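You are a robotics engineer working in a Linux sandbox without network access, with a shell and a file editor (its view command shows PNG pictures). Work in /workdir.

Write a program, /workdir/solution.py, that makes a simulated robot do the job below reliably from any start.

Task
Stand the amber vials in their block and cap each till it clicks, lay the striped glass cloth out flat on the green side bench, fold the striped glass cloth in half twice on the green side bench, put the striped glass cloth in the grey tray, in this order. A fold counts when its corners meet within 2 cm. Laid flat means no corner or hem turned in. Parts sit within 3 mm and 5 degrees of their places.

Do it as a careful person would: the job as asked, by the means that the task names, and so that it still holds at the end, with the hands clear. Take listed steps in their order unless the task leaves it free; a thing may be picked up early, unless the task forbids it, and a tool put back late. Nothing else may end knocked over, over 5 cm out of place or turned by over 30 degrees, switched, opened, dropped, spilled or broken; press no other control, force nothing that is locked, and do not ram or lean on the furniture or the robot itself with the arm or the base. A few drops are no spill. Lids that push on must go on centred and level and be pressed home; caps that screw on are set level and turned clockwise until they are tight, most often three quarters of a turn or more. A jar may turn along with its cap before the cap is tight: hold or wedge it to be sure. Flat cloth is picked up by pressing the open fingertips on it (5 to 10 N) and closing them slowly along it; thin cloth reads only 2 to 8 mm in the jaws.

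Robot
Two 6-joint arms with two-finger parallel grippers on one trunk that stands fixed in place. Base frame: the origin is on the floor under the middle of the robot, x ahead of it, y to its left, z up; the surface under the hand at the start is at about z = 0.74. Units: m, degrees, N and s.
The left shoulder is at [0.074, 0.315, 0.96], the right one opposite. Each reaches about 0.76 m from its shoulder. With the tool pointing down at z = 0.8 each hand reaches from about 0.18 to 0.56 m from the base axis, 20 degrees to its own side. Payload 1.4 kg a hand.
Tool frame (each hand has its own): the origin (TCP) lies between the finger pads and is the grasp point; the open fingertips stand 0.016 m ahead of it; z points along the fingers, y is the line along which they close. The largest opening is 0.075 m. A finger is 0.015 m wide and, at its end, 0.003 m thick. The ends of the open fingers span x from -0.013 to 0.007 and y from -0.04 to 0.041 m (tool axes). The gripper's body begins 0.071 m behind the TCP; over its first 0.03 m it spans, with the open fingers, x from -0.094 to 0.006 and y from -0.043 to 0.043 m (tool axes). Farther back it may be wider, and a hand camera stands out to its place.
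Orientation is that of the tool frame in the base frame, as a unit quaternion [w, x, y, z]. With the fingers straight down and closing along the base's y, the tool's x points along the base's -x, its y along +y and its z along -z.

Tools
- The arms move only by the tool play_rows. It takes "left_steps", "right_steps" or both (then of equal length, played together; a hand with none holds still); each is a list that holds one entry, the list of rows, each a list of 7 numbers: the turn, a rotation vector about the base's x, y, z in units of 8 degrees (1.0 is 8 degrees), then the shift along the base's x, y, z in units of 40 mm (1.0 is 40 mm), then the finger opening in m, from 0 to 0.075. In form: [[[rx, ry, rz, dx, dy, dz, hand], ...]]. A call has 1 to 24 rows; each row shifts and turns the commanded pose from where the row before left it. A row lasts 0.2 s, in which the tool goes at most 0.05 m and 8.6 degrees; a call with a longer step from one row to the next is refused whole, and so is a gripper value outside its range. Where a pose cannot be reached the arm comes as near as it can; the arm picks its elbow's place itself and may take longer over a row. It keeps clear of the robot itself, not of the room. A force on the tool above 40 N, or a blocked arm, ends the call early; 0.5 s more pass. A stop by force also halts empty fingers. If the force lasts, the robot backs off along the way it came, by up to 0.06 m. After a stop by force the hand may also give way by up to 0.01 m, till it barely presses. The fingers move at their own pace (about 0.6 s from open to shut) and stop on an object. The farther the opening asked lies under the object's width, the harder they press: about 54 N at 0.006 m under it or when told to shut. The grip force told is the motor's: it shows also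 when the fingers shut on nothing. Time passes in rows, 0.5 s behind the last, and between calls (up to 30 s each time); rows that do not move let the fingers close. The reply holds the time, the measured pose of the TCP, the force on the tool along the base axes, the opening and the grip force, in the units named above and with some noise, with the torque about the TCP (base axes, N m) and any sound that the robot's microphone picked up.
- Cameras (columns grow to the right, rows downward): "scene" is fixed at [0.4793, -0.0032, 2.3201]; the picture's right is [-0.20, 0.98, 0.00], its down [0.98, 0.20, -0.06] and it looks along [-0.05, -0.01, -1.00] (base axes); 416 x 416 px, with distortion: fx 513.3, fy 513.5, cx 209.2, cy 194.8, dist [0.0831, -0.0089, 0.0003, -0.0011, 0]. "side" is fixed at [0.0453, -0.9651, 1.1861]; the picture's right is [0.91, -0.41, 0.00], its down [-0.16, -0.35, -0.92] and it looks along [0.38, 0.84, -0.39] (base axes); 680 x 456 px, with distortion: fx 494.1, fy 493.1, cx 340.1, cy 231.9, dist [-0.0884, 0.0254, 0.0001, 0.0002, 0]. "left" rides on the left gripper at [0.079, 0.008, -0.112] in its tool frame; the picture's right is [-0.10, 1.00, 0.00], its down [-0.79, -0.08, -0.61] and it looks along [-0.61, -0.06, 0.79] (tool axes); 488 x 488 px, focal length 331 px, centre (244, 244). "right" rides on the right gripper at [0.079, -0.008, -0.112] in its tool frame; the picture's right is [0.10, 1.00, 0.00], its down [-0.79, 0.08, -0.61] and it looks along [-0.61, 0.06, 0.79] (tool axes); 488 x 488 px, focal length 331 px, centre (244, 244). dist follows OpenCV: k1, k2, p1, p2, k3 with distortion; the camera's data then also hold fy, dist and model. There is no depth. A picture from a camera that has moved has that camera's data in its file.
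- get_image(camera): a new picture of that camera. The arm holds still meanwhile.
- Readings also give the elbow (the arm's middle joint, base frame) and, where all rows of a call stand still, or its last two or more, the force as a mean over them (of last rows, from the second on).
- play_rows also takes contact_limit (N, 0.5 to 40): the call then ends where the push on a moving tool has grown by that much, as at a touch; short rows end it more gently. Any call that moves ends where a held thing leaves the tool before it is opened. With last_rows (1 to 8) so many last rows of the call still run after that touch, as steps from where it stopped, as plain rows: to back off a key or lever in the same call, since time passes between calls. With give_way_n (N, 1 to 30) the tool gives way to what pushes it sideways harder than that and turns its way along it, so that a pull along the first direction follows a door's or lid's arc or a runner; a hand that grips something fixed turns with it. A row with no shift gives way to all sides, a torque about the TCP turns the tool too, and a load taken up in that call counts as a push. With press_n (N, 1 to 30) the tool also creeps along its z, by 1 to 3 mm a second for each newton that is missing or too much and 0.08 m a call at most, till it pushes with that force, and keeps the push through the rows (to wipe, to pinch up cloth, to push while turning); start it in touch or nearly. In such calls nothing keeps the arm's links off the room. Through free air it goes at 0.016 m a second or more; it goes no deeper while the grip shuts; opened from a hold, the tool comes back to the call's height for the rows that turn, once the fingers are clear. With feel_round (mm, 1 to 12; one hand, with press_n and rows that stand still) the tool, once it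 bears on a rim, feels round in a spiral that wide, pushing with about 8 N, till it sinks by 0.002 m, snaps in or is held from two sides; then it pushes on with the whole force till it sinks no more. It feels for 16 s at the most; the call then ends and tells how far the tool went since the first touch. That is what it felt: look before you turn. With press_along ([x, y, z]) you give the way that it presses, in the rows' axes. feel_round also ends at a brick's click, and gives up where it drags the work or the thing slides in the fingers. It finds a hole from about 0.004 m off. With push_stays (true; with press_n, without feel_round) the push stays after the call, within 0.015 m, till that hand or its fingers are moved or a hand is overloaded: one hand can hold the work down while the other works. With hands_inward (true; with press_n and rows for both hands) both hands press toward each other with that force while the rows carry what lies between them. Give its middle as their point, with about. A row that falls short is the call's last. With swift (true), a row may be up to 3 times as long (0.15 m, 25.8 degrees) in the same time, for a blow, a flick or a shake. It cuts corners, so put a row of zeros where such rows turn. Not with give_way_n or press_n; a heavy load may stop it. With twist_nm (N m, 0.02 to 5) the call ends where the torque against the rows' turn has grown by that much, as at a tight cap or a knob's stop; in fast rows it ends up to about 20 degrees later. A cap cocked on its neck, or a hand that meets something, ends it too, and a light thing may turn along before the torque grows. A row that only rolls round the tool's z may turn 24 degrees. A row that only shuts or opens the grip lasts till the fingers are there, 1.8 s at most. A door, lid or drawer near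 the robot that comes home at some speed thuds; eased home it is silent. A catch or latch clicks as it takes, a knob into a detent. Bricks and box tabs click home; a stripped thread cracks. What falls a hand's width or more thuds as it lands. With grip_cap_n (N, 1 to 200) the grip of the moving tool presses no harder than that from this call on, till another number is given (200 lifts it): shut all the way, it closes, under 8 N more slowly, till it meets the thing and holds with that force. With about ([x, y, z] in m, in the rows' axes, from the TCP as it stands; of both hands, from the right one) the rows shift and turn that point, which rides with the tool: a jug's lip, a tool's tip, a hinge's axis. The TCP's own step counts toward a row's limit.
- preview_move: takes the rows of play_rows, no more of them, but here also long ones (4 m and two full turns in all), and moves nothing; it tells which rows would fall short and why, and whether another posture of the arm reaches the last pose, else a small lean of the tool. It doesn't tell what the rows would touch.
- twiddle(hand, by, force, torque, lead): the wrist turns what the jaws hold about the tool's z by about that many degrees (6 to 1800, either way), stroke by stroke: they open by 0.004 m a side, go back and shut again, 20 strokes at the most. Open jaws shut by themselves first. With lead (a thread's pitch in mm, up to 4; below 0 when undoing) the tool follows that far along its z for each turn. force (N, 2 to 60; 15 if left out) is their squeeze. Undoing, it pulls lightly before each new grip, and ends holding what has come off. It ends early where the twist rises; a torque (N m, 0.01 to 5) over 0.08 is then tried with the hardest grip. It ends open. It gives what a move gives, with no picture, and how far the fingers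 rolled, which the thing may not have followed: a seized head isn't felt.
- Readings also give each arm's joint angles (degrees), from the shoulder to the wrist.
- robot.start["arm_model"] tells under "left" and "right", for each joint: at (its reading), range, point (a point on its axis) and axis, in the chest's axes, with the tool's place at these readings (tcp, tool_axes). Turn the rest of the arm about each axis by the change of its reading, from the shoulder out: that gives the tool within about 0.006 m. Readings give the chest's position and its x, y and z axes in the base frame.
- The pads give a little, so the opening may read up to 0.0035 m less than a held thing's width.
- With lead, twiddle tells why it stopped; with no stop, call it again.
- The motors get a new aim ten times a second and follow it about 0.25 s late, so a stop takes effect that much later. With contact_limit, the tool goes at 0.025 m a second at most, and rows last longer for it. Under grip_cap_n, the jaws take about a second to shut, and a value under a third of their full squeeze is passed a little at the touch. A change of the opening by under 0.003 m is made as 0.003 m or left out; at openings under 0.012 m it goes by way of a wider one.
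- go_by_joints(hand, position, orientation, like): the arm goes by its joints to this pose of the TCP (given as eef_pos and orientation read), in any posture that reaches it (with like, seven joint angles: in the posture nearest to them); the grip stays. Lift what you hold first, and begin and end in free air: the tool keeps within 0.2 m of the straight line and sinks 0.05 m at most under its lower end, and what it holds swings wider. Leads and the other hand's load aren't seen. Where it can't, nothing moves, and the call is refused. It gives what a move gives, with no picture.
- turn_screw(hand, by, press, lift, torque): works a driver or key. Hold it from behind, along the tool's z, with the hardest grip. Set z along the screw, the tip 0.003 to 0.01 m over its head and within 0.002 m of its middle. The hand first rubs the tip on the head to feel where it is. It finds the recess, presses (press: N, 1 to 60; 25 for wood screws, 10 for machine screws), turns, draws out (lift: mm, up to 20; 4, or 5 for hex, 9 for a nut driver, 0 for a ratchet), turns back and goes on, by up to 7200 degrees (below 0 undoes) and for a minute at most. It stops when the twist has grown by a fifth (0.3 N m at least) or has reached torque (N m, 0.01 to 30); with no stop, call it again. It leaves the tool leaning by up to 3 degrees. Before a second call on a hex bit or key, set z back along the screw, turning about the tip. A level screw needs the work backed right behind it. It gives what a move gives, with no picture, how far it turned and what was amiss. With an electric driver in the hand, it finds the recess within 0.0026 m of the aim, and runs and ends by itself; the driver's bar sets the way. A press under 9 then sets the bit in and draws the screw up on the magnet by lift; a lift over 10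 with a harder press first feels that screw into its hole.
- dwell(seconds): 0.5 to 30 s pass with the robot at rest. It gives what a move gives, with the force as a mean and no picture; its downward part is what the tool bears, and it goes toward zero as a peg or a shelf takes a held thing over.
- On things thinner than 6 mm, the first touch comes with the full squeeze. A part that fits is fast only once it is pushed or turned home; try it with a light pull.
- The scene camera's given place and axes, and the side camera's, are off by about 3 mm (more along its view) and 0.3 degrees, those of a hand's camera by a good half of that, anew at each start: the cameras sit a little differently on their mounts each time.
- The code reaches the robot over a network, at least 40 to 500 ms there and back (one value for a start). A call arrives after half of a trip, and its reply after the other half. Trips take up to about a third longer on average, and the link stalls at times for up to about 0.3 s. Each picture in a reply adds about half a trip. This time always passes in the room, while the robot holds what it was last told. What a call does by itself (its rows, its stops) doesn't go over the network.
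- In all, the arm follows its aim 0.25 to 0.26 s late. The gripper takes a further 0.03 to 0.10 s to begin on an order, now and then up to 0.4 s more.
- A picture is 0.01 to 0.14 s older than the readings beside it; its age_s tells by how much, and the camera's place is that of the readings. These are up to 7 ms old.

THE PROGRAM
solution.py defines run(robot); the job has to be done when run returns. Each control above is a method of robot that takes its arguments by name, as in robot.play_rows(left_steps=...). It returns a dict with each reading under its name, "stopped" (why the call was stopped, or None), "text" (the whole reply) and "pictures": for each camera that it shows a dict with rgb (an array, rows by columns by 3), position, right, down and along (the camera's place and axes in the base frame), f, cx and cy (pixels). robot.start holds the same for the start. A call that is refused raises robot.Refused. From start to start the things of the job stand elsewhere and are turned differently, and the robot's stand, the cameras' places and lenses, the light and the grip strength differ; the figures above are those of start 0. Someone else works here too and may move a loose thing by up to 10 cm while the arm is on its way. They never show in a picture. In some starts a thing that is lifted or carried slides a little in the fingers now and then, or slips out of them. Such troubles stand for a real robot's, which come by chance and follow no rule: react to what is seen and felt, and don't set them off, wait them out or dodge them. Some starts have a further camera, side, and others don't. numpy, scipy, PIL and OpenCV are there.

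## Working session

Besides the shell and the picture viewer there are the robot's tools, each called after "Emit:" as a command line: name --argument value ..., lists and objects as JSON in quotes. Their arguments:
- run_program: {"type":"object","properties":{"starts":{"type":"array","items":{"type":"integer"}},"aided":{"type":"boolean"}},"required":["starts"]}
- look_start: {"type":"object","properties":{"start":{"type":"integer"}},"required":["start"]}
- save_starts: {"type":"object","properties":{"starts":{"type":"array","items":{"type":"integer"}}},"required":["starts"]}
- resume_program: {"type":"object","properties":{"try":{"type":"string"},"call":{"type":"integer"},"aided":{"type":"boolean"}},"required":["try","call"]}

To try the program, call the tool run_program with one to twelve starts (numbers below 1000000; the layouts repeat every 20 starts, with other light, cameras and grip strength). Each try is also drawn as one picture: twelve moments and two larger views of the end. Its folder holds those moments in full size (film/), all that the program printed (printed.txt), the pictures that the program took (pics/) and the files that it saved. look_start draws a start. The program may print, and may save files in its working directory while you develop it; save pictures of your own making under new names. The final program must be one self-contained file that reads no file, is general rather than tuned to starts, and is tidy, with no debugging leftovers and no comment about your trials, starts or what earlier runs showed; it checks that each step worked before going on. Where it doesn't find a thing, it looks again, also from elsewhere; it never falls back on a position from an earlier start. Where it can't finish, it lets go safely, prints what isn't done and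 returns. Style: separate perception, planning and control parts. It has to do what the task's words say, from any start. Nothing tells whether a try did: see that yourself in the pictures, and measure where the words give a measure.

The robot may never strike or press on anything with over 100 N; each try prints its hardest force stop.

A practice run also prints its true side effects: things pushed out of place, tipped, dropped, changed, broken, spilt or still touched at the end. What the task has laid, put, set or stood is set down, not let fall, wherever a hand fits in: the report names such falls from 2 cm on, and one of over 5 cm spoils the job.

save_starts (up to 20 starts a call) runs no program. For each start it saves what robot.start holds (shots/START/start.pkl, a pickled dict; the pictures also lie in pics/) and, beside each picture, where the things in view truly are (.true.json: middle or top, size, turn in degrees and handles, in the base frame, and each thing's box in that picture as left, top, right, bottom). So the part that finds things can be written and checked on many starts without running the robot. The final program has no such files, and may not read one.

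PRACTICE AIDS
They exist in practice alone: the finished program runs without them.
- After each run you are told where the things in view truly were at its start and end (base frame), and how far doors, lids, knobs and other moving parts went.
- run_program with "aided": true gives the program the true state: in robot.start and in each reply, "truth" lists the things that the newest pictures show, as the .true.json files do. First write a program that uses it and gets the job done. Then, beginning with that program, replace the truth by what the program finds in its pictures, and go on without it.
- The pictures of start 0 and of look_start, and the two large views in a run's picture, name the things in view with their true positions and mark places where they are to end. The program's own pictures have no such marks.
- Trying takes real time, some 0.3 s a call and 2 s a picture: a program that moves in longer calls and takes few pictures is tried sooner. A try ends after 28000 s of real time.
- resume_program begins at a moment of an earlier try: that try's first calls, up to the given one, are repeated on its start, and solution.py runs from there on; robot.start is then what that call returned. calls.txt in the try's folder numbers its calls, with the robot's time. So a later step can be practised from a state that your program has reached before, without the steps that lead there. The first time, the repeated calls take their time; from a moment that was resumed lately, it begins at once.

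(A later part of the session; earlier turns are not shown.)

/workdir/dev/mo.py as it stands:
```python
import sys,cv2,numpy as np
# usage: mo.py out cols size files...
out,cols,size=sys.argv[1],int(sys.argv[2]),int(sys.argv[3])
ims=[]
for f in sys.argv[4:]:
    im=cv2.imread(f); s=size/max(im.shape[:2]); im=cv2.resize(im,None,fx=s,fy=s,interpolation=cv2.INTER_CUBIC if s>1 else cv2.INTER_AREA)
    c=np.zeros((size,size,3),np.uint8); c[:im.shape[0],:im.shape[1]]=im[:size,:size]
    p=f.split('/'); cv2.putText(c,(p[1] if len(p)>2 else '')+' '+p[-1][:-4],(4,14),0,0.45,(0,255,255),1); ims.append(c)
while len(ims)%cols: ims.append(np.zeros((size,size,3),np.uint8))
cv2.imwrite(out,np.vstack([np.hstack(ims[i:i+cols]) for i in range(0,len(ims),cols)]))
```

```bash
cd /workdir; cat src/c_uplan* src/d_ucloth* src/d_ctrl*; cat dev/x_log.py
```

```text
# =====================================================================================================
# Planning: holding cloth at the fingertips
# =====================================================================================================

TIP = vec(0.003, 0.0, 0.016)


def least_tilt(model, tip, axes_at, most):
    """The pose with the fingertips here and the least tilt that the arm reaches, or None."""
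    def margin(tilt):
        R = axes_at(tilt)
        return model.margin(tip - R @ TIP, R)

    high = next((tilt for tilt in range(0, most + 1, 5) if margin(tilt) > 3), None)
    if high is None:
        return None
    low = max(high - 5, 0)
    for _ in range(4):
        low, high = (low, (low + high) / 2) if margin((low + high) / 2) > 3 else ((low + high) / 2, high)
    return tip - axes_at(high) @ TIP, axes_at(high)


def pinch_pose(model, tip, heading):
    """Both fingertips level, closing across the heading."""
    return least_tilt(model, tip, lambda tilt: tool_axes(heading, tilt), 45)


def carry_pose(model, tip, heading):
    """The hand turned to the heading and leaning outward from its arm's base as far as it must."""
    axis = np.cross(direction(model.radial(tip)), UP)
    most = 45 if tip[2] < BENCH_Z + 0.04 else 110
    return least_tilt(model, tip, lambda tilt: rot(np.radians(tilt) * axis) @ tool_axes(heading), most)


def plan_carry(model, start, stops, counts):
    """Poses from the start pose through stops (x, y, z, heading), with so many rows from each stop to the next."""
    points = np.vstack([np.linspace(a, b, count + 1)[1:] for a, b, count in zip(stops, stops[1:], counts)])
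    poses = [carry_pose(model, point[:3], point[3]) for point in np.vstack([stops[0], points])]
    if any(pose is None for pose in poses):
        return None
    first = rotvec(start[1] @ poses[0][1].T)
    fading = [rot(first * max(1 - row / (1 + np.degrees(norm(first)) / 5), 0)) @ R for row, (_, R) in enumerate(poses)][1:]
    return [(point[:3] - R @ TIP, R) for point, R in zip(points, fading)]


class Fingertips:
    """Pinches cloth and carries it. A hand's place is that of its fingertips, with its heading: (x, y, z, heading)."""

    def __init__(self, arms):
        self.arms, self.heading = arms, {hand: 0.0 for hand in HANDS}

    def place(self, hand):
        p, R = self.arms.goal[hand]
        return vec(*(p + R @ TIP), self.heading[hand])

    def tip(self, hand):
        p, R = self.arms.pose(hand)
        return p + R @ TIP

    def holds(self, hand):
        return self.arms.jaws[hand] == 0 and self.arms.opening(hand) > 0.0006

    def carry(self, *stops, speed=0.15, jaws=None):
        """Moves through stops, each {hand: place}."""
        arms, hands = self.arms, list(stops[0])
        places = {h: np.array([self.place(h)] + [stop[h] for stop in stops]) for h in hands}
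        steps = [np.diff(places[h], axis=0) for h in hands]
        seconds = np.max([np.maximum(np.linalg.norm(s[:, :3], axis=1) / speed, np.abs(s[:, 3]) / 35) for s in steps], axis=0)
        counts = np.maximum(np.ceil(seconds / ROW_TIME), 1).astype(int)
        poses = {h: plan_carry(arms.model[h], arms.goal[h], places[h], counts) for h in hands}
        if any(track is None for track in poses.values()):
            raise Trouble("a place is out of reach %s" % places)
        self.heading.update({h: places[h][-1, 3] for h in hands})
        stopped = arms.follow({h: [(p, R, arms.jaws[h] if jaws is None else jaws) for p, R in poses[h]] for h in hands})
        if stopped:
            raise Trouble("the hands were stopped: " + stopped)

    def pinch(self, places, wide=0.04, press=7.0):
        """Presses open fingertips on the cloth at {hand: place}, shuts them slowly and lifts them a little."""
        arms = self.arms
        self.carry({h: place + (0, 0, 0.06, 0) for h, place in places.items()}, speed=0.22, jaws=wide)
        poses = {h: pinch_pose(arms.model[h], place[:3] + 0.02 * UP, place[3]) for h, place in places.items()}
        arms.through([{h: (p - 0.008 * UP, R) for h, (p, R) in poses.items()}], speed=0.1)
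        arms.settle(*places, within=0.002)
        arms.through([{h: (p - 0.021 * UP, R) for h, (p, R) in poses.items()}], speed=0.04)
        arms.push({h: -(press - np.clip(arms.force(h)[2], 0, 5)) * UP for h in places}, rows=2)
        note("  pressed", *[(h, (self.tip(h) - places[h][:3]) * 1e3, arms.force(h)) for h in places])
        arms.send({h: [(*arms.told[h], opening) for opening in np.r_[np.linspace(wide, 0, 7)[1:], 0, 0]] for h in places})
        note("  shut", *[(h, (self.tip(h) - places[h][:3]) * 1e3, arms.opening(h)) for h in places])
        arms.through([poses], speed=0.06)
        note("  lifted", *[(h, arms.opening(h)) for h in places])

    def release(self, *hands, wide=0.03):
        self.arms.send({h: [(*self.arms.told[h], opening) for opening in (0.01, 0.02, wide)] for h in hands})
        self.carry({h: self.place(h) + (0, 0, 0.07, 0) for h in hands}, speed=0.12)


# =====================================================================================================
# Control
# =====================================================================================================

ROW_SHIFT, ROW_TURN, ROW_TIME, ROWS_PER_CALL = 0.04, 8.0, 0.2, 24
JOINT_STIFFNESS = vec(80, 80, 80, 10, 10, 10)


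class Trouble(Exception):
    """A step that did not work."""


class Friction:
    """How far an arm's joints trail their command: by an offset, and by a lag against the way each last moved."""

    def __init__(self):
        self.state = np.column_stack([np.zeros(6), np.radians([0.18, 0.8, 0.55, 0.4, 0.35, 0.3])])
        self.doubt = np.tile(np.diag(np.radians([0.3, 0.1]) ** 2), (6, 1, 1))
        self.side = np.zeros(6)

    def commands(self, at, command, path):
        """Joint commands with which joints that stand at these angles follow the path."""
        commands = []
        for wanted in path:
            moving = np.abs(wanted - at) > np.radians(0.06)
            self.side, at = np.where(moving, np.sign(wanted - at), self.side), np.where(moving, wanted, at)
            command = np.where(moving, wanted + self.state[:, 0] + self.side * self.state[:, 1], command)
            commands.append(command)
        return commands

    def blur(self, degrees):
        self.doubt[:, 0, 0] += np.radians(degrees) ** 2

    def learn(self, trail):
        for j in np.nonzero(self.side)[0]:
            slope = vec(1, self.side[j])
            gain = self.doubt[j] @ slope / (slope @ self.doubt[j] @ slope + np.radians(0.18) ** 2)
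            self.state[j] += gain * (trail[j] - slope @ self.state[j])
            self.doubt[j] += np.diag(np.radians([0.04, 0.01]) ** 2) - np.outer(gain, slope @ self.doubt[j])


class Arms:
    """Moves the two hands. All poses are true ones; the arm models turn them into the robot's own."""

    def __init__(self, robot):
        self.robot, self.reading, self.heard = robot, robot.start, ""
        self.model = {h: ArmModel(robot.start, h) for h in HANDS}
        self.friction = {h: Friction() for h in HANDS}
        self.told = {h: self.read(h) for h in HANDS}
        self.goal = {h: self.pose(h) for h in HANDS}
        self.jaws = {h: OPEN for h in HANDS}

    def read(self, hand):
        w, x, y, z = self.reading[hand + "_orientation"]
        return np.array(self.reading[hand + "_eef_pos"], float), Rotation.from_quat([x, y, z, w]).as_matrix()

    def joints(self, hand):
        return self.model[hand].solve(*self.read(hand))[0]

    def pose(self, hand):
        return self.model[hand].pose(self.joints(hand))

    def opening(self, hand):
        return float(self.reading[hand + "_opening"])

    def force(self, hand):
        return np.array(self.reading.get(hand + "_mean force", self.reading[hand + "_force"]), float)

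    def picture(self, camera, **options):
        picture = self.robot.get_image(camera=camera)["pictures"][camera]
        return HandView(picture, self.model[camera], self.opening(camera), **options) if camera in HANDS else View(picture)

    def send(self, tracks, **options):
        """Plays one commanded (position, axes, opening) per row and hand. Tells why it stopped, if it did."""
        rows, paths = {h: [] for h in tracks}, {h: [self.told[h]] for h in tracks}
        for row in zip(*tracks.values()):
            steps = {h: (rotvec(R @ paths[h][-1][1].T), p - paths[h][-1][0]) for h, (p, R, _) in zip(tracks, row)}
            parts = int(max(max(np.degrees(norm(turn)) / 8.5, norm(shift) / 0.049) for turn, shift in steps.values())) + 1
            for (hand, (turn, shift)), (_, _, jaws) in list(zip(steps.items(), row)) * parts:
                values = *np.degrees(turn) / parts / ROW_TURN, *shift / parts / ROW_SHIFT, np.clip(jaws, 0, OPEN)
                rows[hand].append([float(v) for v in values])
                paths[hand].append((paths[hand][-1][0] + shift / parts, rot(turn / parts) @ paths[hand][-1][1]))
        count, self.heard = len(next(iter(rows.values()))), ""
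        size = int(np.ceil(count / np.ceil(count / ROWS_PER_CALL)))
        for first in range(0, count, size):
            self.reading = self.robot.play_rows(**{h + "_steps": [rows[h][first:first + size]] for h in rows}, **options)
            self.heard += self.reading["text"]
            for hand in rows:
                self.jaws[hand], self.told[hand] = rows[hand][first:first + size][-1][6], paths[hand][first:first + size + 1][-1]
            stopped = self.reading["stopped"] or next((key for key in self.reading if "out of reach" in key), None)
            if stopped:
                self.relax(*rows)
                return stopped
        return None

    def relax(self, *hands):
        """Makes the pose that a hand has got to its command and its goal, so that it no longer presses or pulls."""
        for hand in hands:
            at, self.told[hand] = self.reading, self.read(hand)
            try:
                self.reading = self.robot.go_by_joints(hand=hand, position=at[hand + "_eef_pos"],
                                                       orientation=at[hand + "_orientation"], like=at[hand + "_joint angles"])
            except self.robot.Refused:
                self.friction[hand].blur(1.0)
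            self.goal[hand], self.friction[hand].side = self.pose(hand), np.zeros(6)

    def follow(self, tracks, **options):
        """Leads the hands along true (position, axes, opening) rows, allowing for the joints' friction."""
        commanded = {}
        for hand, track in tracks.items():
            model, path = self.model[hand], [self.model[hand].joints(p, R) for p, R, _ in track]
            commands = self.friction[hand].commands(self.joints(hand), model.solve(*self.told[hand])[0], path)
            commanded[hand] = [(*model.forward(q), row[2]) for q, row in zip(commands, track)]
            self.friction[hand].blur(0.1 * min(norm(path[-1] - self.joints(hand)), 1.0))
            self.goal[hand] = track[-1][:2]
        return self.send(commanded, **options)

    def through(self, stations, speed=0.2, **options):
        """Moves through stations, each {hand: (position, axes[, opening])}; the hands arrive together."""
        return self.follow(plan_rows(self.model, self.goal, self.jaws, stations, speed), **options)

    def move(self, hand, p, R=None, jaws=None, **options):
        R = self.goal[hand][1] if R is None else R
        return self.through([{hand: (p, R, self.jaws[hand] if jaws is None else jaws)}], **options)

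    def shift(self, hand, by, **options):
        return self.move(hand, self.goal[hand][0] + by, **options)

    def hold(self, jaws, rows=1, **options):
        """Keeps the commands and sets the {hand: opening}."""
        return self.send({h: [(*self.told[h], jaws[h])] * rows for h in jaws}, **options)

    def settle(self, *hands, within=0.001, tries=2):
        """Brings hands that are in free air closer to their goals."""
        for attempt in range(tries + 1):
            tracks = {}
            for hand in hands:
                self.friction[hand].learn(self.model[hand].solve(*self.told[hand])[0] - self.joints(hand))
                (p, R), (goal, axes) = self.pose(hand), self.goal[hand]
                if norm(p - goal) > within or norm(rotvec(R @ axes.T)) > 12 * within:
                    tracks[hand] = [(goal, axes, self.jaws[hand])]
            if not tracks or attempt == tries or self.follow(tracks):
                return

    def lead(self, hand, force):
        """By how much the joints' commands must lead the joints for this force at the TCP."""
        points, axes, tcp, _ = self.model[hand].chain(self.joints(hand))
        return np.cross(axes, tcp - points) @ force / JOINT_STIFFNESS

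    def push(self, forces, rows=4):
        """Adds {hand: force} to what the hands exert."""
        tracks = {}
        for hand, force in forces.items():
            model, lead = self.model[hand], self.lead(hand, force)
            told = model.solve(*self.told[hand])[0]
            tracks[hand] = [(*model.forward(told + lead * min(k / rows, 1)), self.jaws[hand]) for k in range(1, rows + 2)]
        return self.send(tracks)

    def feel_down(self, hand, newtons):
        """Presses what is held down and feels round until it sinks."""
        if not self.hold({hand: self.jaws[hand]}, rows=2, press_n=newtons, press_along=[0, 0, -1], feel_round=5):
            self.relax(hand)


import pickle, time, json
np.set_printoptions(precision=4, suppress=True, linewidth=160)
_LOG=open('note.txt','w')
def note(*a):
    print(*a,file=_LOG); _LOG.flush()
class Log:
    def __init__(s,robot):
        s.r=robot; s.Refused=robot.Refused; s.start=robot.start; s.log=[('start',{},s.slim(robot.start))]; s.n=0; s.truth=robot.start.get('truth'); s.t0=time.time()
    def slim(s,r):
        r=dict(r); r['pictures']={c:{k:v for k,v in p.items() if k!='rgb'} for c,p in r.get('pictures',{}).items()}; return r
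    def __getattr__(s,n):
        def f(**k):
            t=time.time()
            r=getattr(s.r,n)(**k); r['real']=time.time()-t; s.log.append((n,k,s.slim(r))); s.n+=1
            if r.get('truth'): s.truth=r['truth']
            ex={a:b for a,b in r.items() if not (a.startswith(('left_','right_','chest','stopped in')) or 'allow a turn' in a or a in('text','t','truth','pictures','real','taken')) and b is not None}
            if ex: note('   #%d t=%s %s'%(s.n,r.get('t'),n),ex)
            return r
        return f
    def save(s):
        pickle.dump(s.log,open('log.pkl','wb')); note('real time',time.time()-s.t0)
    def thing(s,name): return [t for t in s.truth if name in t['name']]
_DBG=[]; _R=[]
def dbg(view,things,name,mark=None):
    im=view.rgb[:,:,::-1].copy(); im[view.clear==0]=im[view.clear==0]*0.7+(40,0,0); k=2
    im=cv2.resize(im,None,fx=k,fy=k,interpolation=cv2.INTER_CUBIC); px=[]
    for K,f,a in things: px+=list(view.project(f+K.outline(view.position-f-0.5*K.height*a,a)[0]))
    if mark is not None: px+=list(view.project(mark.outline(view)[1]))
    for q in px: cv2.circle(im,tuple(int(round(v)) for v in np.clip((q+0.5)*k-0.5,-99,1999)),1,(0,255,255),-1)
    cv2.imwrite('d%03d_%s.png'%(_R[0].n,name),im[60:620,200:760])
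def truth_near(p):
    t=[t for t in (_R[0].truth or []) if 'centre' in t]
    if not t: return ''
    t=sorted(t,key=lambda t:norm(np.array(t['centre'])-p))[:2]
    return [(a['name'][:7],np.round((np.array(a['centre'])-p)*1e3).astype(int).tolist()[:2],a.get('foot_top_z'),a.get('tilt')) for a in t if norm((np.array(a['centre'])-p)[:2])<0.02]
def run(robot):
    R=Log(robot); _R.append(R)
    try: go(R)
    except Exception:
        import traceback; note(traceback.format_exc()); print(traceback.format_exc()[-300:])
    finally: R.save()
```

```bash
cd /workdir; cat dev/mk.sh; tail -40 solution.py
```

```text
#!/bin/bash
# mk.sh exp [rundir]: builds solution.py for an experiment
cd /workdir
cat src/a_geom.py src/b_cam.py src/b_survey.py src/b_things.py $(ls src/b_u*.py src/[c-e]_*.py 2>/dev/null) dev/x_log.py > solution.py
if [ -n "$2" ]; then python3 - "$2" >> solution.py <<'PY'
import pickle,sys
s=pickle.load(open(sys.argv[1]+'/log.pkl','rb'))[0][2]
print('START0=',repr(pickle.dumps(s)))
PY
fi
cat dev/$1.py >> solution.py
python3 -m py_compile solution.py
    t=sorted(t,key=lambda t:norm(np.array(t['centre'])-p))[:2]
    return [(a['name'][:7],np.round((np.array(a['centre'])-p)*1e3).astype(int).tolist()[:2],a.get('foot_top_z'),a.get('tilt')) for a in t if norm((np.array(a['centre'])-p)[:2])<0.02]
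def run(robot):
    R=Log(robot); _R.append(R)
    try: go(R)
    except Exception:
        import traceback; note(traceback.format_exc()); print(traceback.format_exc()[-300:])
    finally: R.save()
exec(open('/workdir/dev/x_cloth.py').read())
def go(R):
    x=X(R); F=x.F; A=x.A; M=x.M
    c=x.corners('start'); m=np.array(R.thing('cloth')[0]['centre'])
    p=at_height(c[3]+.025*unit(at_height(m-c[3],0)),.74)
    F.pinch({'left':vec(*p,M['left'].radial(p))}); x.tail('left'); c=x.corners('tail',['side'])
    i=int(np.argmin(c[:,1])); p=at_height(c[i]+.025*unit(at_height(F.tip('left')-c[i],0)),.74)
    F.pinch({'right':vec(*p,M['right'].radial(p))}); x.corners('diag')
    z0={'left':0,'right':0}
    F.carry(x.both(x.xn+.2,1.05,.42,hd=z0)); w=x.stretch(x.xn+.2,1.05,.42,.58); x.corners('stretched',['side'])
    F.carry(x.both(x.xn+.33,1.03,w),x.both(x.xn+.02,.80,w)); 
    F.carry({'right':vec(x.xn+.02,x.yc-.22,.76,0)}); F.release('right'); x.home('right'); c=x.corners('triangle')
    a=int(np.argmin([norm(q-F.tip('left')) for q in c])); b=3-a; p=inward(c,b)
    F.pinch({'right':vec(*p,M['right'].radial(p))})
    F.carry(x.both(x.xn+.18,1.1,.33,hd=z0)); w=x.stretch(x.xn+.18,1.1,.33,.48); x.corners('stretched',['side'])
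    F.carry(x.both(x.xn+.0,1.08,w),x.both(x.xn+.0,1.04,w),x.both(x.xn+.33,.765,w)); F.release(*HANDS); c=x.overview('pass1')
    hd={0:(0,0),1:(-90,90),2:(-45,45),3:(45,-45)}[VAR%4]; d=.02; wide=.03 if VAR>=4 else .04
    ids=sorted([(a+2)%4,(b+2)%4],key=lambda i:-c[i,1]); P={h:vec(*inward(c,i,d),t) for h,i,t in zip(('left','right'),ids,hd)}
    F.pinch(P,wide); x.corners('pinched',HANDS); w=norm(P['left'][:2]-P['right'][:2])
    F.carry(x.both(x.xn+.18,1.08,w-.05)); w=x.stretch(x.xn+.18,1.08,w-.05,.48)
    F.carry(x.both(x.xn+.38,1.07,w)); x.corners('hang',['side'])
    F.carry(x.both(x.xn+.38,1.045,w),x.both(x.xn+.10,.80,w),x.both(x.xn+.02,.752,w)); x.corners('laid',HANDS); F.release(*HANDS); c=x.overview('pass2')
    P={h:vec(*inward(c,i,d),t) for h,i,t in zip(('left','right'),ids,hd)}
    F.pinch(P,wide)
    F.carry(x.both(x.xn+.18,1.08,w),x.both(x.xn+.0,1.08,w)); x.corners('hang',['side'])
    F.carry(x.both(x.xn+.0,1.045,w),x.both(x.xn+.185,.885,w)); c=x.corners('half',['side','left'])
    low=sorted(set(range(4))-set(ids),key=lambda i:-c[i,1])
    T={h:vec(*(at_height(c[i],.755)+(.02,-k*(abs(c[low[0],1]-c[low[1],1])-w)/2,0)),F.heading[h]) for h,i,k in zip(('left','right'),low,(1,-1))}
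    F.carry({h:t+(.07,0,.06,0) for h,t in T.items()},T,speed=.1); x.corners('met',HANDS); F.release(*HANDS); c=x.overview('fold1')
    p=at_height(c.mean(0)+(.08,0,0),.74); h='left' if p[1]>0 else 'right'; k=1 if h=='left' else -1
    x.home(); F.pinch({h:vec(*p,0)}); F.carry({h:vec(*p[:2],1.02,0)}); x.corners('mid',['side',h])
    F.carry({h:vec(p[0],p[1]-k*.1,1.0,0)},{h:vec(p[0],p[1]-k*.1,.975,0)},{h:vec(p[0],p[1]+k*.09,.80,0)},{h:vec(p[0],p[1]+k*.17,.755,0)}); x.corners('laid',[h]); F.release(h); x.overview('fold2')
```

Emit:
run_program --starts '[4,24,44,64]' --aided true

```text
start 4: the program ran to its end; ended at 259 s after 160 calls; force stops 0; side effects: none; picture: runs/016_start4/film.png
truly, at the start (base frame, m): amber vial middle [0.343, 0.385, 0.766], turned -177.0 degrees; amber vial middle [0.585, 0.19, 0.766], turned 149.0 degrees; amber vial middle [0.355, 0.505, 0.766], turned -74.0 degrees; amber vial middle [0.368, 0.283, 0.766], turned 83.0 degrees; white snap cap middle [0.422, 0.194, 0.746], turned -39.0 degrees; white snap cap middle [0.353, 0.214, 0.746], turned 129.0 degrees; white snap cap middle [0.435, 0.528, 0.746], turned 178.0 degrees; white snap cap middle [0.635, 0.428, 0.746], turned -114.0 degrees; striped glass cloth middle [0.466, 0.012, 0.761], its own corners [[0.581, -0.015, 0.741], [0.501, -0.1, 0.746], [0.477, 0.011, 0.805], [0.438, 0.166, 0.745]], 25% lying open; green side bench top [0.542, -0.04, 0.74], turned -90.0 degrees; grey tray top [0.43, -0.48, 0.744], turned -91.0 degrees; long vial block middle [0.442, 0.33, 0.751], turned -90.0 degrees
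truly, at the end (base frame, m): amber vial middle [0.343, 0.385, 0.766], turned -177.0 degrees; amber vial middle [0.585, 0.19, 0.766], turned 149.0 degrees; amber vial middle [0.355, 0.505, 0.766], turned -74.0 degrees; amber vial middle [0.368, 0.283, 0.766], turned 83.0 degrees; white snap cap middle [0.422, 0.194, 0.746], turned -39.0 degrees; white snap cap middle [0.353, 0.214, 0.746], turned 129.0 degrees; white snap cap middle [0.435, 0.528, 0.746], turned 178.0 degrees; white snap cap middle [0.635, 0.428, 0.746], turned -114.0 degrees; striped glass cloth middle [0.381, -0.163, 0.747], its own corners [[0.297, -0.056, 0.741], [0.316, -0.064, 0.741], [0.293, -0.053, 0.754], [0.3, -0.057, 0.743]], 26% lying open; green side bench top [0.542, -0.04, 0.74], turned -90.0 degrees; grey tray top [0.43, -0.48, 0.744], turned -91.0 degrees; long vial block middle [0.442, 0.33, 0.751], turned -90.0 degrees; grey tray middle [0.43, -0.48, 0.755], turned -91.0 degrees

start 24: the program ran to its end; ended at 136 s after 96 calls; force stops 0; side effects: none; picture: runs/016_start24/film.png
truly, at the start (base frame, m): amber vial middle [0.343, 0.385, 0.766], turned -177.0 degrees; amber vial middle [0.585, 0.19, 0.766], turned 149.0 degrees; amber vial middle [0.355, 0.505, 0.766], turned -74.0 degrees; amber vial middle [0.368, 0.283, 0.766], turned 83.0 degrees; white snap cap middle [0.422, 0.194, 0.746], turned -39.0 degrees; white snap cap middle [0.353, 0.214, 0.746], turned 129.0 degrees; white snap cap middle [0.435, 0.528, 0.746], turned 178.0 degrees; white snap cap middle [0.635, 0.428, 0.746], turned -114.0 degrees; striped glass cloth middle [0.466, 0.012, 0.761], its own corners [[0.581, -0.015, 0.741], [0.501, -0.1, 0.746], [0.477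, 0.011, 0.805], [0.438, 0.166, 0.745]], 25% lying open; green side bench top [0.542, -0.04, 0.74], turned -90.0 degrees; grey tray top [0.43, -0.48, 0.744], turned -91.0 degrees; long vial block middle [0.442, 0.33, 0.751], turned -90.0 degrees
truly, at the end (base frame, m): amber vial middle [0.343, 0.385, 0.766], turned -177.0 degrees; amber vial middle [0.585, 0.19, 0.766], turned 150.0 degrees; amber vial middle [0.355, 0.505, 0.766], turned -74.0 degrees; amber vial middle [0.368, 0.283, 0.766], turned 83.0 degrees; white snap cap middle [0.422, 0.194, 0.746], turned -39.0 degrees; white snap cap middle [0.353, 0.214, 0.746], turned 129.0 degrees; white snap cap middle [0.435, 0.528, 0.746], turned 178.0 degrees; white snap cap middle [0.635, 0.428, 0.746], turned -114.0 degrees; striped glass cloth middle [0.452, -0.294, 0.758], its own corners [[0.583, -0.386, 0.767], [0.429, -0.338, 0.78], [0.443, -0.327, 0.742], [0.533, -0.276, 0.746]], 21% lying open; green side bench top [0.542, -0.04, 0.74], turned -90.0 degrees; grey tray top [0.43, -0.48, 0.744], turned -91.0 degrees; grey tray middle [0.43, -0.48, 0.755], turned -91.0 degrees; long vial block middle [0.442, 0.33, 0.751], turned -90.0 degrees
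)
    ~~~~~~~~~~^^^^^^^^^^^^^^^^^^^^^^^^^^^^^^^^^^^^^^^^^^^^^^^^^^^^^^^^^^^^^^^^^^^^^^^^^^^^^^^^^^^^
  File "solution.py", line 1124, in carry
    raise Trouble("the hands were stopped: " + stopped)
<run_path>.Trouble: the hands were stopped: left hand out of reach, approached as far as the arm can

start 44: the program ran to its end; ended at 234 s after 168 calls; force stops 0; side effects: none; picture: runs/016_start44/film.png
truly, at the start (base frame, m): amber vial middle [0.343, 0.385, 0.766], turned -177.0 degrees; amber vial middle [0.585, 0.19, 0.766], turned 149.0 degrees; amber vial middle [0.355, 0.505, 0.766], turned -74.0 degrees; amber vial middle [0.368, 0.283, 0.766], turned 83.0 degrees; white snap cap middle [0.422, 0.194, 0.746], turned -39.0 degrees; white snap cap middle [0.353, 0.214, 0.746], turned 129.0 degrees; white snap cap middle [0.435, 0.528, 0.746], turned 178.0 degrees; white snap cap middle [0.635, 0.428, 0.746], turned -114.0 degrees; striped glass cloth middle [0.466, 0.012, 0.761], its own corners [[0.581, -0.015, 0.741], [0.501, -0.1, 0.746], [0.477, 0.011, 0.805], [0.438, 0.166, 0.745]], 25% lying open; green side bench top [0.542, -0.04, 0.74], turned -90.0 degrees; grey tray top [0.43, -0.48, 0.744], turned -91.0 degrees; long vial block middle [0.442, 0.33, 0.751], turned -90.0 degrees
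truly, at the end (base frame, m): amber vial middle [0.343, 0.385, 0.766], turned -177.0 degrees; amber vial middle [0.585, 0.19, 0.766], turned 149.0 degrees; amber vial middle [0.355, 0.505, 0.766], turned -74.0 degrees; amber vial middle [0.368, 0.283, 0.766], turned 83.0 degrees; white snap cap middle [0.422, 0.194, 0.746], turned -39.0 degrees; white snap cap middle [0.353, 0.214, 0.746], turned 129.0 degrees; white snap cap middle [0.435, 0.528, 0.746], turned 178.0 degrees; white snap cap middle [0.635, 0.428, 0.746], turned -114.0 degrees; striped glass cloth middle [0.4, -0.125, 0.753], its own corners [[0.415, -0.158, 0.741], [0.341, -0.047, 0.742], [0.316, -0.04, 0.752], [0.424, -0.03, 0.741]], 25% lying open; green side bench top [0.542, -0.04, 0.74], turned -90.0 degrees; grey tray top [0.43, -0.48, 0.744], turned -91.0 degrees; long vial block middle [0.442, 0.33, 0.751], turned -90.0 degrees; grey tray middle [0.43, -0.48, 0.755], turned -91.0 degrees

start 64: the program ran to its end; ended at 227 s after 168 calls; force stops 0; side effects: none; picture: runs/016_start64/film.png
truly, at the start (base frame, m): amber vial middle [0.343, 0.385, 0.766], turned -177.0 degrees; amber vial middle [0.585, 0.19, 0.766], turned 149.0 degrees; amber vial middle [0.355, 0.505, 0.766], turned -74.0 degrees; amber vial middle [0.368, 0.283, 0.766], turned 83.0 degrees; white snap cap middle [0.422, 0.194, 0.746], turned -39.0 degrees; white snap cap middle [0.353, 0.214, 0.746], turned 129.0 degrees; white snap cap middle [0.435, 0.528, 0.746], turned 178.0 degrees; white snap cap middle [0.635, 0.428, 0.746], turned -114.0 degrees; striped glass cloth middle [0.466, 0.012, 0.761], its own corners [[0.581, -0.015, 0.741], [0.501, -0.1, 0.746], [0.477,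 0.011, 0.805], [0.438, 0.166, 0.745]], 25% lying open; green side bench top [0.542, -0.04, 0.74], turned -90.0 degrees; grey tray top [0.43, -0.48, 0.744], turned -91.0 degrees; long vial block middle [0.442, 0.33, 0.751], turned -90.0 degrees
truly, at the end (base frame, m): amber vial middle [0.343, 0.385, 0.766], turned -177.0 degrees; amber vial middle [0.585, 0.19, 0.766], turned 149.0 degrees; amber vial middle [0.355, 0.505, 0.766], turned -74.0 degrees; amber vial middle [0.368, 0.283, 0.766], turned 83.0 degrees; white snap cap middle [0.422, 0.194, 0.746], turned -39.0 degrees; white snap cap middle [0.353, 0.214, 0.746], turned 129.0 degrees; white snap cap middle [0.435, 0.528, 0.746], turned 178.0 degrees; white snap cap middle [0.635, 0.428, 0.746], turned -114.0 degrees; striped glass cloth middle [0.38, -0.168, 0.755], its own corners [[0.437, -0.192, 0.752], [0.406, -0.113, 0.749], [0.337, -0.097, 0.741], [0.431, -0.099, 0.741]], 23% lying open; green side bench top [0.542, -0.04, 0.74], turned -90.0 degrees; grey tray top [0.424, -0.5, 0.744], turned -85.0 degrees; long vial block middle [0.442, 0.33, 0.751], turned -90.0 degrees
```

```bash
cd /workdir; for s in 4 44; do cat runs/016_start$s/note.txt | cut -c1-260; done; python3 dev/mo.py /tmp/a.png 4 420 runs/016_start4/o*.png runs/016_start44/o*.png runs/016_start64/o*.png
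```

```text
survey [0.94 0.96 0.98 0.88 1.   0.98 0.9  0.96 0.93 0.98] [0.4411 0.3297 0.0019] [ 0.4295 -0.476  -0.0127] 0.24130646181767068 [-0.74  0.69]
start # 29 t 36.5 [[581, -15, 741], [501, -100, 746], [477, 11, 805], [438, 166, 745]] 0.25 top 0.805 [0.0751, 0.0751]
  pressed ('left', array([ 0.2323, -0.7604,  2.0534]), array([0.8, 0. , 5.2]))
  shut ('left', array([-0.1897, -1.2494,  1.7672]), 0.001)
  lifted ('left', 0.001)
tail # 39 t 58.2 [[382, -82, 741], [498, -67, 741], [421, 42, 741], [421, 159, 1000]] 0.26 top 1.0 [0.001, 0.0751]
  pressed ('right', array([ 1.6006, -0.5831,  1.9144]), array([-0.6, -0.7,  9.2]))
  shut ('right', array([ 3.3101, -2.1302,  1.9808]), 0.0027)
  lifted ('right', 0.0024)
diag # 48 t 71.9 [[383, -76, 751], [498, -67, 741], [421, 42, 742], [420, 160, 999]] 0.25 top 0.999 [0.001, 0.0024]
  taut 0.44 0.4154869720815644
stretched # 52 t 78.2 [[462, -298, 1042], [521, -348, 853], [413, 57, 741], [438, 113, 1047]] 0.14 top 1.082 [0.001, 0.0024]
triangle # 59 t 90.0 [[216, -315, 728], [534, -351, 757], [480, 81, 741], [292, 103, 801]] 0.89 top 0.803 [0.001, 0.0748]
  pressed ('right', array([ 0.3831, -0.484 , -1.0349]), array([ 0.4, -0.4,  7.6]))
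  shut ('right', array([ 0.2478,  2.3279, -1.2771]), 0.0024)
  lifted ('right', 0.0024)
  taut 0.4500000000000001 0.4337121755629024
stretched # 74 t 114.2 [[430, -305, 1094], [485, -359, 866], [439, 88, 765], [427, 118, 1097]] 0.12 top 1.128 [0.001, 0.0024]
pass1 # 83 t 128.8 [[575, -301, 745], [385, -338, 741], [278, 87, 741], [606, 150, 752]] 0.9 top 0.768 [0.0745, 0.0751]
  pressed ('left', array([-1.1185, -0.248 ,  4.9453]), array([0.9, 0.9, 8.4])) ('right', array([0.929 , 0.6232, 0.2656]), array([-0.2,  1.5,  6.6]))
  shut ('left', array([ 0.2053, -8.4861,  4.6832]), 0.002) ('right', array([-0.098 ,  4.9545,  0.338 ]), 0.0024)
  lifted ('left', 0.002) ('right', 0.0024)
pinched # 91 t 143.2 [[566, -301, 744], [382, -328, 742], [289, 68, 759], [601, 149, 752]] 0.85 top 0.777 [0.002, 0.0024]
  taut 0.4082112052543053 0.38161296093986813
hang # 100 t 155.0 [[678, -320, 821], [657, -287, 1049], [625, 111, 1042], [675, 127, 811]] 0.15 top 1.099 [0.002, 0.0024]
laid # 103 t 160.6 [[582, -348, 748], [274, -300, 741], [275, 108, 753], [601, 121, 750]] 0.92 top 0.771 [0.002, 0.0024]
pass2 # 112 t 178.8 [[582, -348, 749], [252, -316, 741], [271, 125, 749], [600, 120, 751]] 0.97 top 0.757 [0.0745, 0.0748]
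  pressed ('left', array([ 0.3826, -0.7102,  4.5254]), array([1.2, 0.5, 8.1])) ('right', array([-1.0374,  1.0907, -0.2734]), array([ 0.4, -1. ,  7.7]))
  shut ('left', array([-1.4498, -4.2788,  4.3596]), 0.0024) ('right', array([-1.2146,  2.8889, -0.5254]), 0.002)
  lifted ('left', 0.002) ('right', 0.002)
hang # 122 t 199.6 [[318, -338, 822], [265, -278, 1066], [245, 105, 1081], [308, 121, 797]] 0.19 top 1.104 [0.002, 0.002]
half # 125 t 203.8 [[313, -327, 743], [434, -273, 870], [433, 105, 894], [295, 139, 741]] 0.53 top 0.898 [0.002, 0.002]
met # 129 t 208.5 [[311, -328, 742], [315, -289, 742], [297, 98, 760], [290, 136, 741]] 0.5 top 0.77 [0.002, 0.002]
fold1 # 138 t 222.0 [[311, -329, 742], [315, -293, 743], [295, 115, 749], [290, 137, 741]] 0.5 top 0.769 [0.0751, 0.0751]
  pressed ('right', array([-1.2515, -0.5492,  2.0466]), array([-0.7, -2. ,  5.8]))
  shut ('right', array([-1.4641,  0.8063,  2.0732]), 0.0024)
  lifted ('right', 0.0024)
mid # 148 t 242.7 [[315, -102, 790], [336, -99, 798], [321, -78, 805], [322, -98, 793]] 0.06 top 1.034 [0.0751, 0.0024]
laid # 152 t 248.8 [[297, -56, 741], [316, -64, 741], [293, -53, 755], [300, -57, 743]] 0.25 top 0.777 [0.0751, 0.0024]
fold2 # 160 t 257.4 [[297, -56, 741], [316, -64, 741], [293, -53, 754], [300, -57, 743]] 0.26 top 0.774 [0.0751, 0.0751]
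real time 461.3081650733948
survey [0.92 0.98 0.95 0.88 0.98 0.98 0.91 0.87 0.91 0.92] [0.4401 0.33   0.002 ] [ 0.4284 -0.4757 -0.0123] 0.24024758327159199 [-0.75  0.66]
start # 29 t 31.2 [[581, -15, 741], [501, -100, 746], [477, 11, 805], [438, 166, 745]] 0.25 top 0.805 [0.0749, 0.0749]
  pressed ('left', array([ 0.1072, -0.7902,  1.5651]), array([-1.1,  0.3,  8.7]))
  shut ('left', array([-0.9356, -2.953 ,  1.4002]), 0.0016)
  lifted ('left', 0.0016)
tail # 40 t 51.8 [[434, 33, 741], [522, -165, 741], [354, 128, 741], [430, 159, 1007]] 0.27 top 1.009 [0.0004, 0.0749]
  pressed ('right', array([-2.6561, -0.7556,  1.5208]), array([0.3, 0.3, 8.4]))
  shut ('right', array([-1.3295, -0.5623,  1.1191]), 0.0023)
  lifted ('right', 0.0023)
diag # 48 t 63.9 [[434, 33, 741], [517, -149, 750], [354, 128, 741], [430, 159, 1007]] 0.26 top 1.009 [0.0004, 0.0023]
  taut 0.5800000000000001 0.5640269442026243
stretched # 59 t 76.1 [[486, -188, 828], [471, -369, 1040], [426, -4, 796], [451, 182, 1066]] 0.27 top 1.066 [0.0004, 0.0023]
triangle # 66 t 92.0 [[504, -179, 741], [237, -339, 713], [464, 2, 744], [288, 181, 810]] 0.56 top 0.811 [0.0004, 0.0749]
  pressed ('right', array([-1.7634, -0.0343,  1.4699]), array([ 3.2, -0.1,  8. ]))
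  shut ('right', array([-1.8615,  1.2141,  1.2545]), 0.0023)
  lifted ('right', 0.0023)
  taut 0.4500000000000001 0.4259852340945288
stretched # 81 t 113.5 [[472, -294, 1111], [424, -338, 805], [403, 123, 779], [435, 110, 1110]] 0.11 top 1.116 [0.0004, 0.002]
pass1 # 90 t 127.4 [[635, -307, 743], [308, -349, 741], [272, 123, 741], [605, 142, 750]] 0.97 top 0.753 [0.0749, 0.0749]
  pressed ('left', array([-1.472 , -0.0745,  4.4919]), array([0.5, 0.6, 8.7])) ('right', array([-2.0555, -0.2532, -0.5466]), array([ 0.5, -0.1,  6.1]))
  shut ('left', array([-1.3959, -5.0081,  4.2215]), 0.002) ('right', array([-2.8794,  3.1455, -0.853 ]), 0.0016)
  lifted ('left', 0.002) ('right', 0.0016)
pinched # 99 t 141.3 [[620, -328, 741], [315, -340, 743], [274, 109, 764], [593, 144, 750]] 0.88 top 0.775 [0.002, 0.0016]
  taut 0.4419564583276211 0.4258645925242634
hang # 108 t 151.7 [[662, -308, 802], [663, -297, 1045], [624, 133, 1049], [698, 119, 811]] 0.11 top 1.094 [0.002, 0.0016]
laid # 111 t 156.7 [[585, -330, 741], [282, -315, 741], [266, 132, 757], [551, 124, 741]] 0.86 top 0.771 [0.002, 0.0016]
pass2 # 120 t 163.7 [[588, -328, 741], [261, -317, 741], [270, 147, 750], [551, 124, 741]] 0.94 top 0.771 [0.0749, 0.0749]
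  pressed ('left', array([ 1.6169, -2.2553,  4.2762]), array([ 1.9, -0.3, 11.1])) ('right', array([ 0.6534, -1.0274, -1.3769]), array([ 1.8, -0.4,  9.9]))
  shut ('left', array([-1.4906, -6.0763,  3.771 ]), 0.0023) ('right', array([-0.7953,  1.9551, -1.2705]), 0.002)
  lifted ('left', 0.0023) ('right', 0.002)
hang # 130 t 181.9 [[281, -319, 821], [249, -305, 1087], [246, 141, 1092], [294, 138, 810]] 0.13 top 1.105 [0.0023, 0.002]
half # 133 t 185.5 [[306, -322, 749], [436, -304, 894], [433, 141, 907], [299, 143, 741]] 0.55 top 0.907 [0.0023, 0.002]
met # 137 t 189.2 [[305, -322, 748], [308, -312, 767], [308, 135, 773], [298, 143, 741]] 0.5 top 0.774 [0.0023, 0.002]
fold1 # 146 t 201.4 [[305, -323, 743], [306, -318, 746], [307, 138, 767], [298, 144, 741]] 0.51 top 0.767 [0.0745, 0.0749]
  pressed ('right', array([ 0.1111, -0.3733,  1.8012]), array([ 0.4, -0.9,  5.5]))
  shut ('right', array([-0.1949,  1.4357,  1.851 ]), 0.002)
  lifted ('right', 0.002)
mid # 156 t 219.9 [[441, -163, 743], [354, -105, 791], [353, -64, 794], [423, -39, 741]] 0.12 top 1.038 [0.0745, 0.002]
laid # 160 t 225.2 [[415, -158, 741], [341, -47, 742], [316, -41, 752], [424, -30, 741]] 0.24 top 0.798 [0.0745, 0.002]
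fold2 # 168 t 232.7 [[415, -158, 741], [341, -47, 742], [316, -40, 752], [424, -30, 741]] 0.25 top 0.797 [0.0745, 0.0749]
real time 408.30111026763916
```

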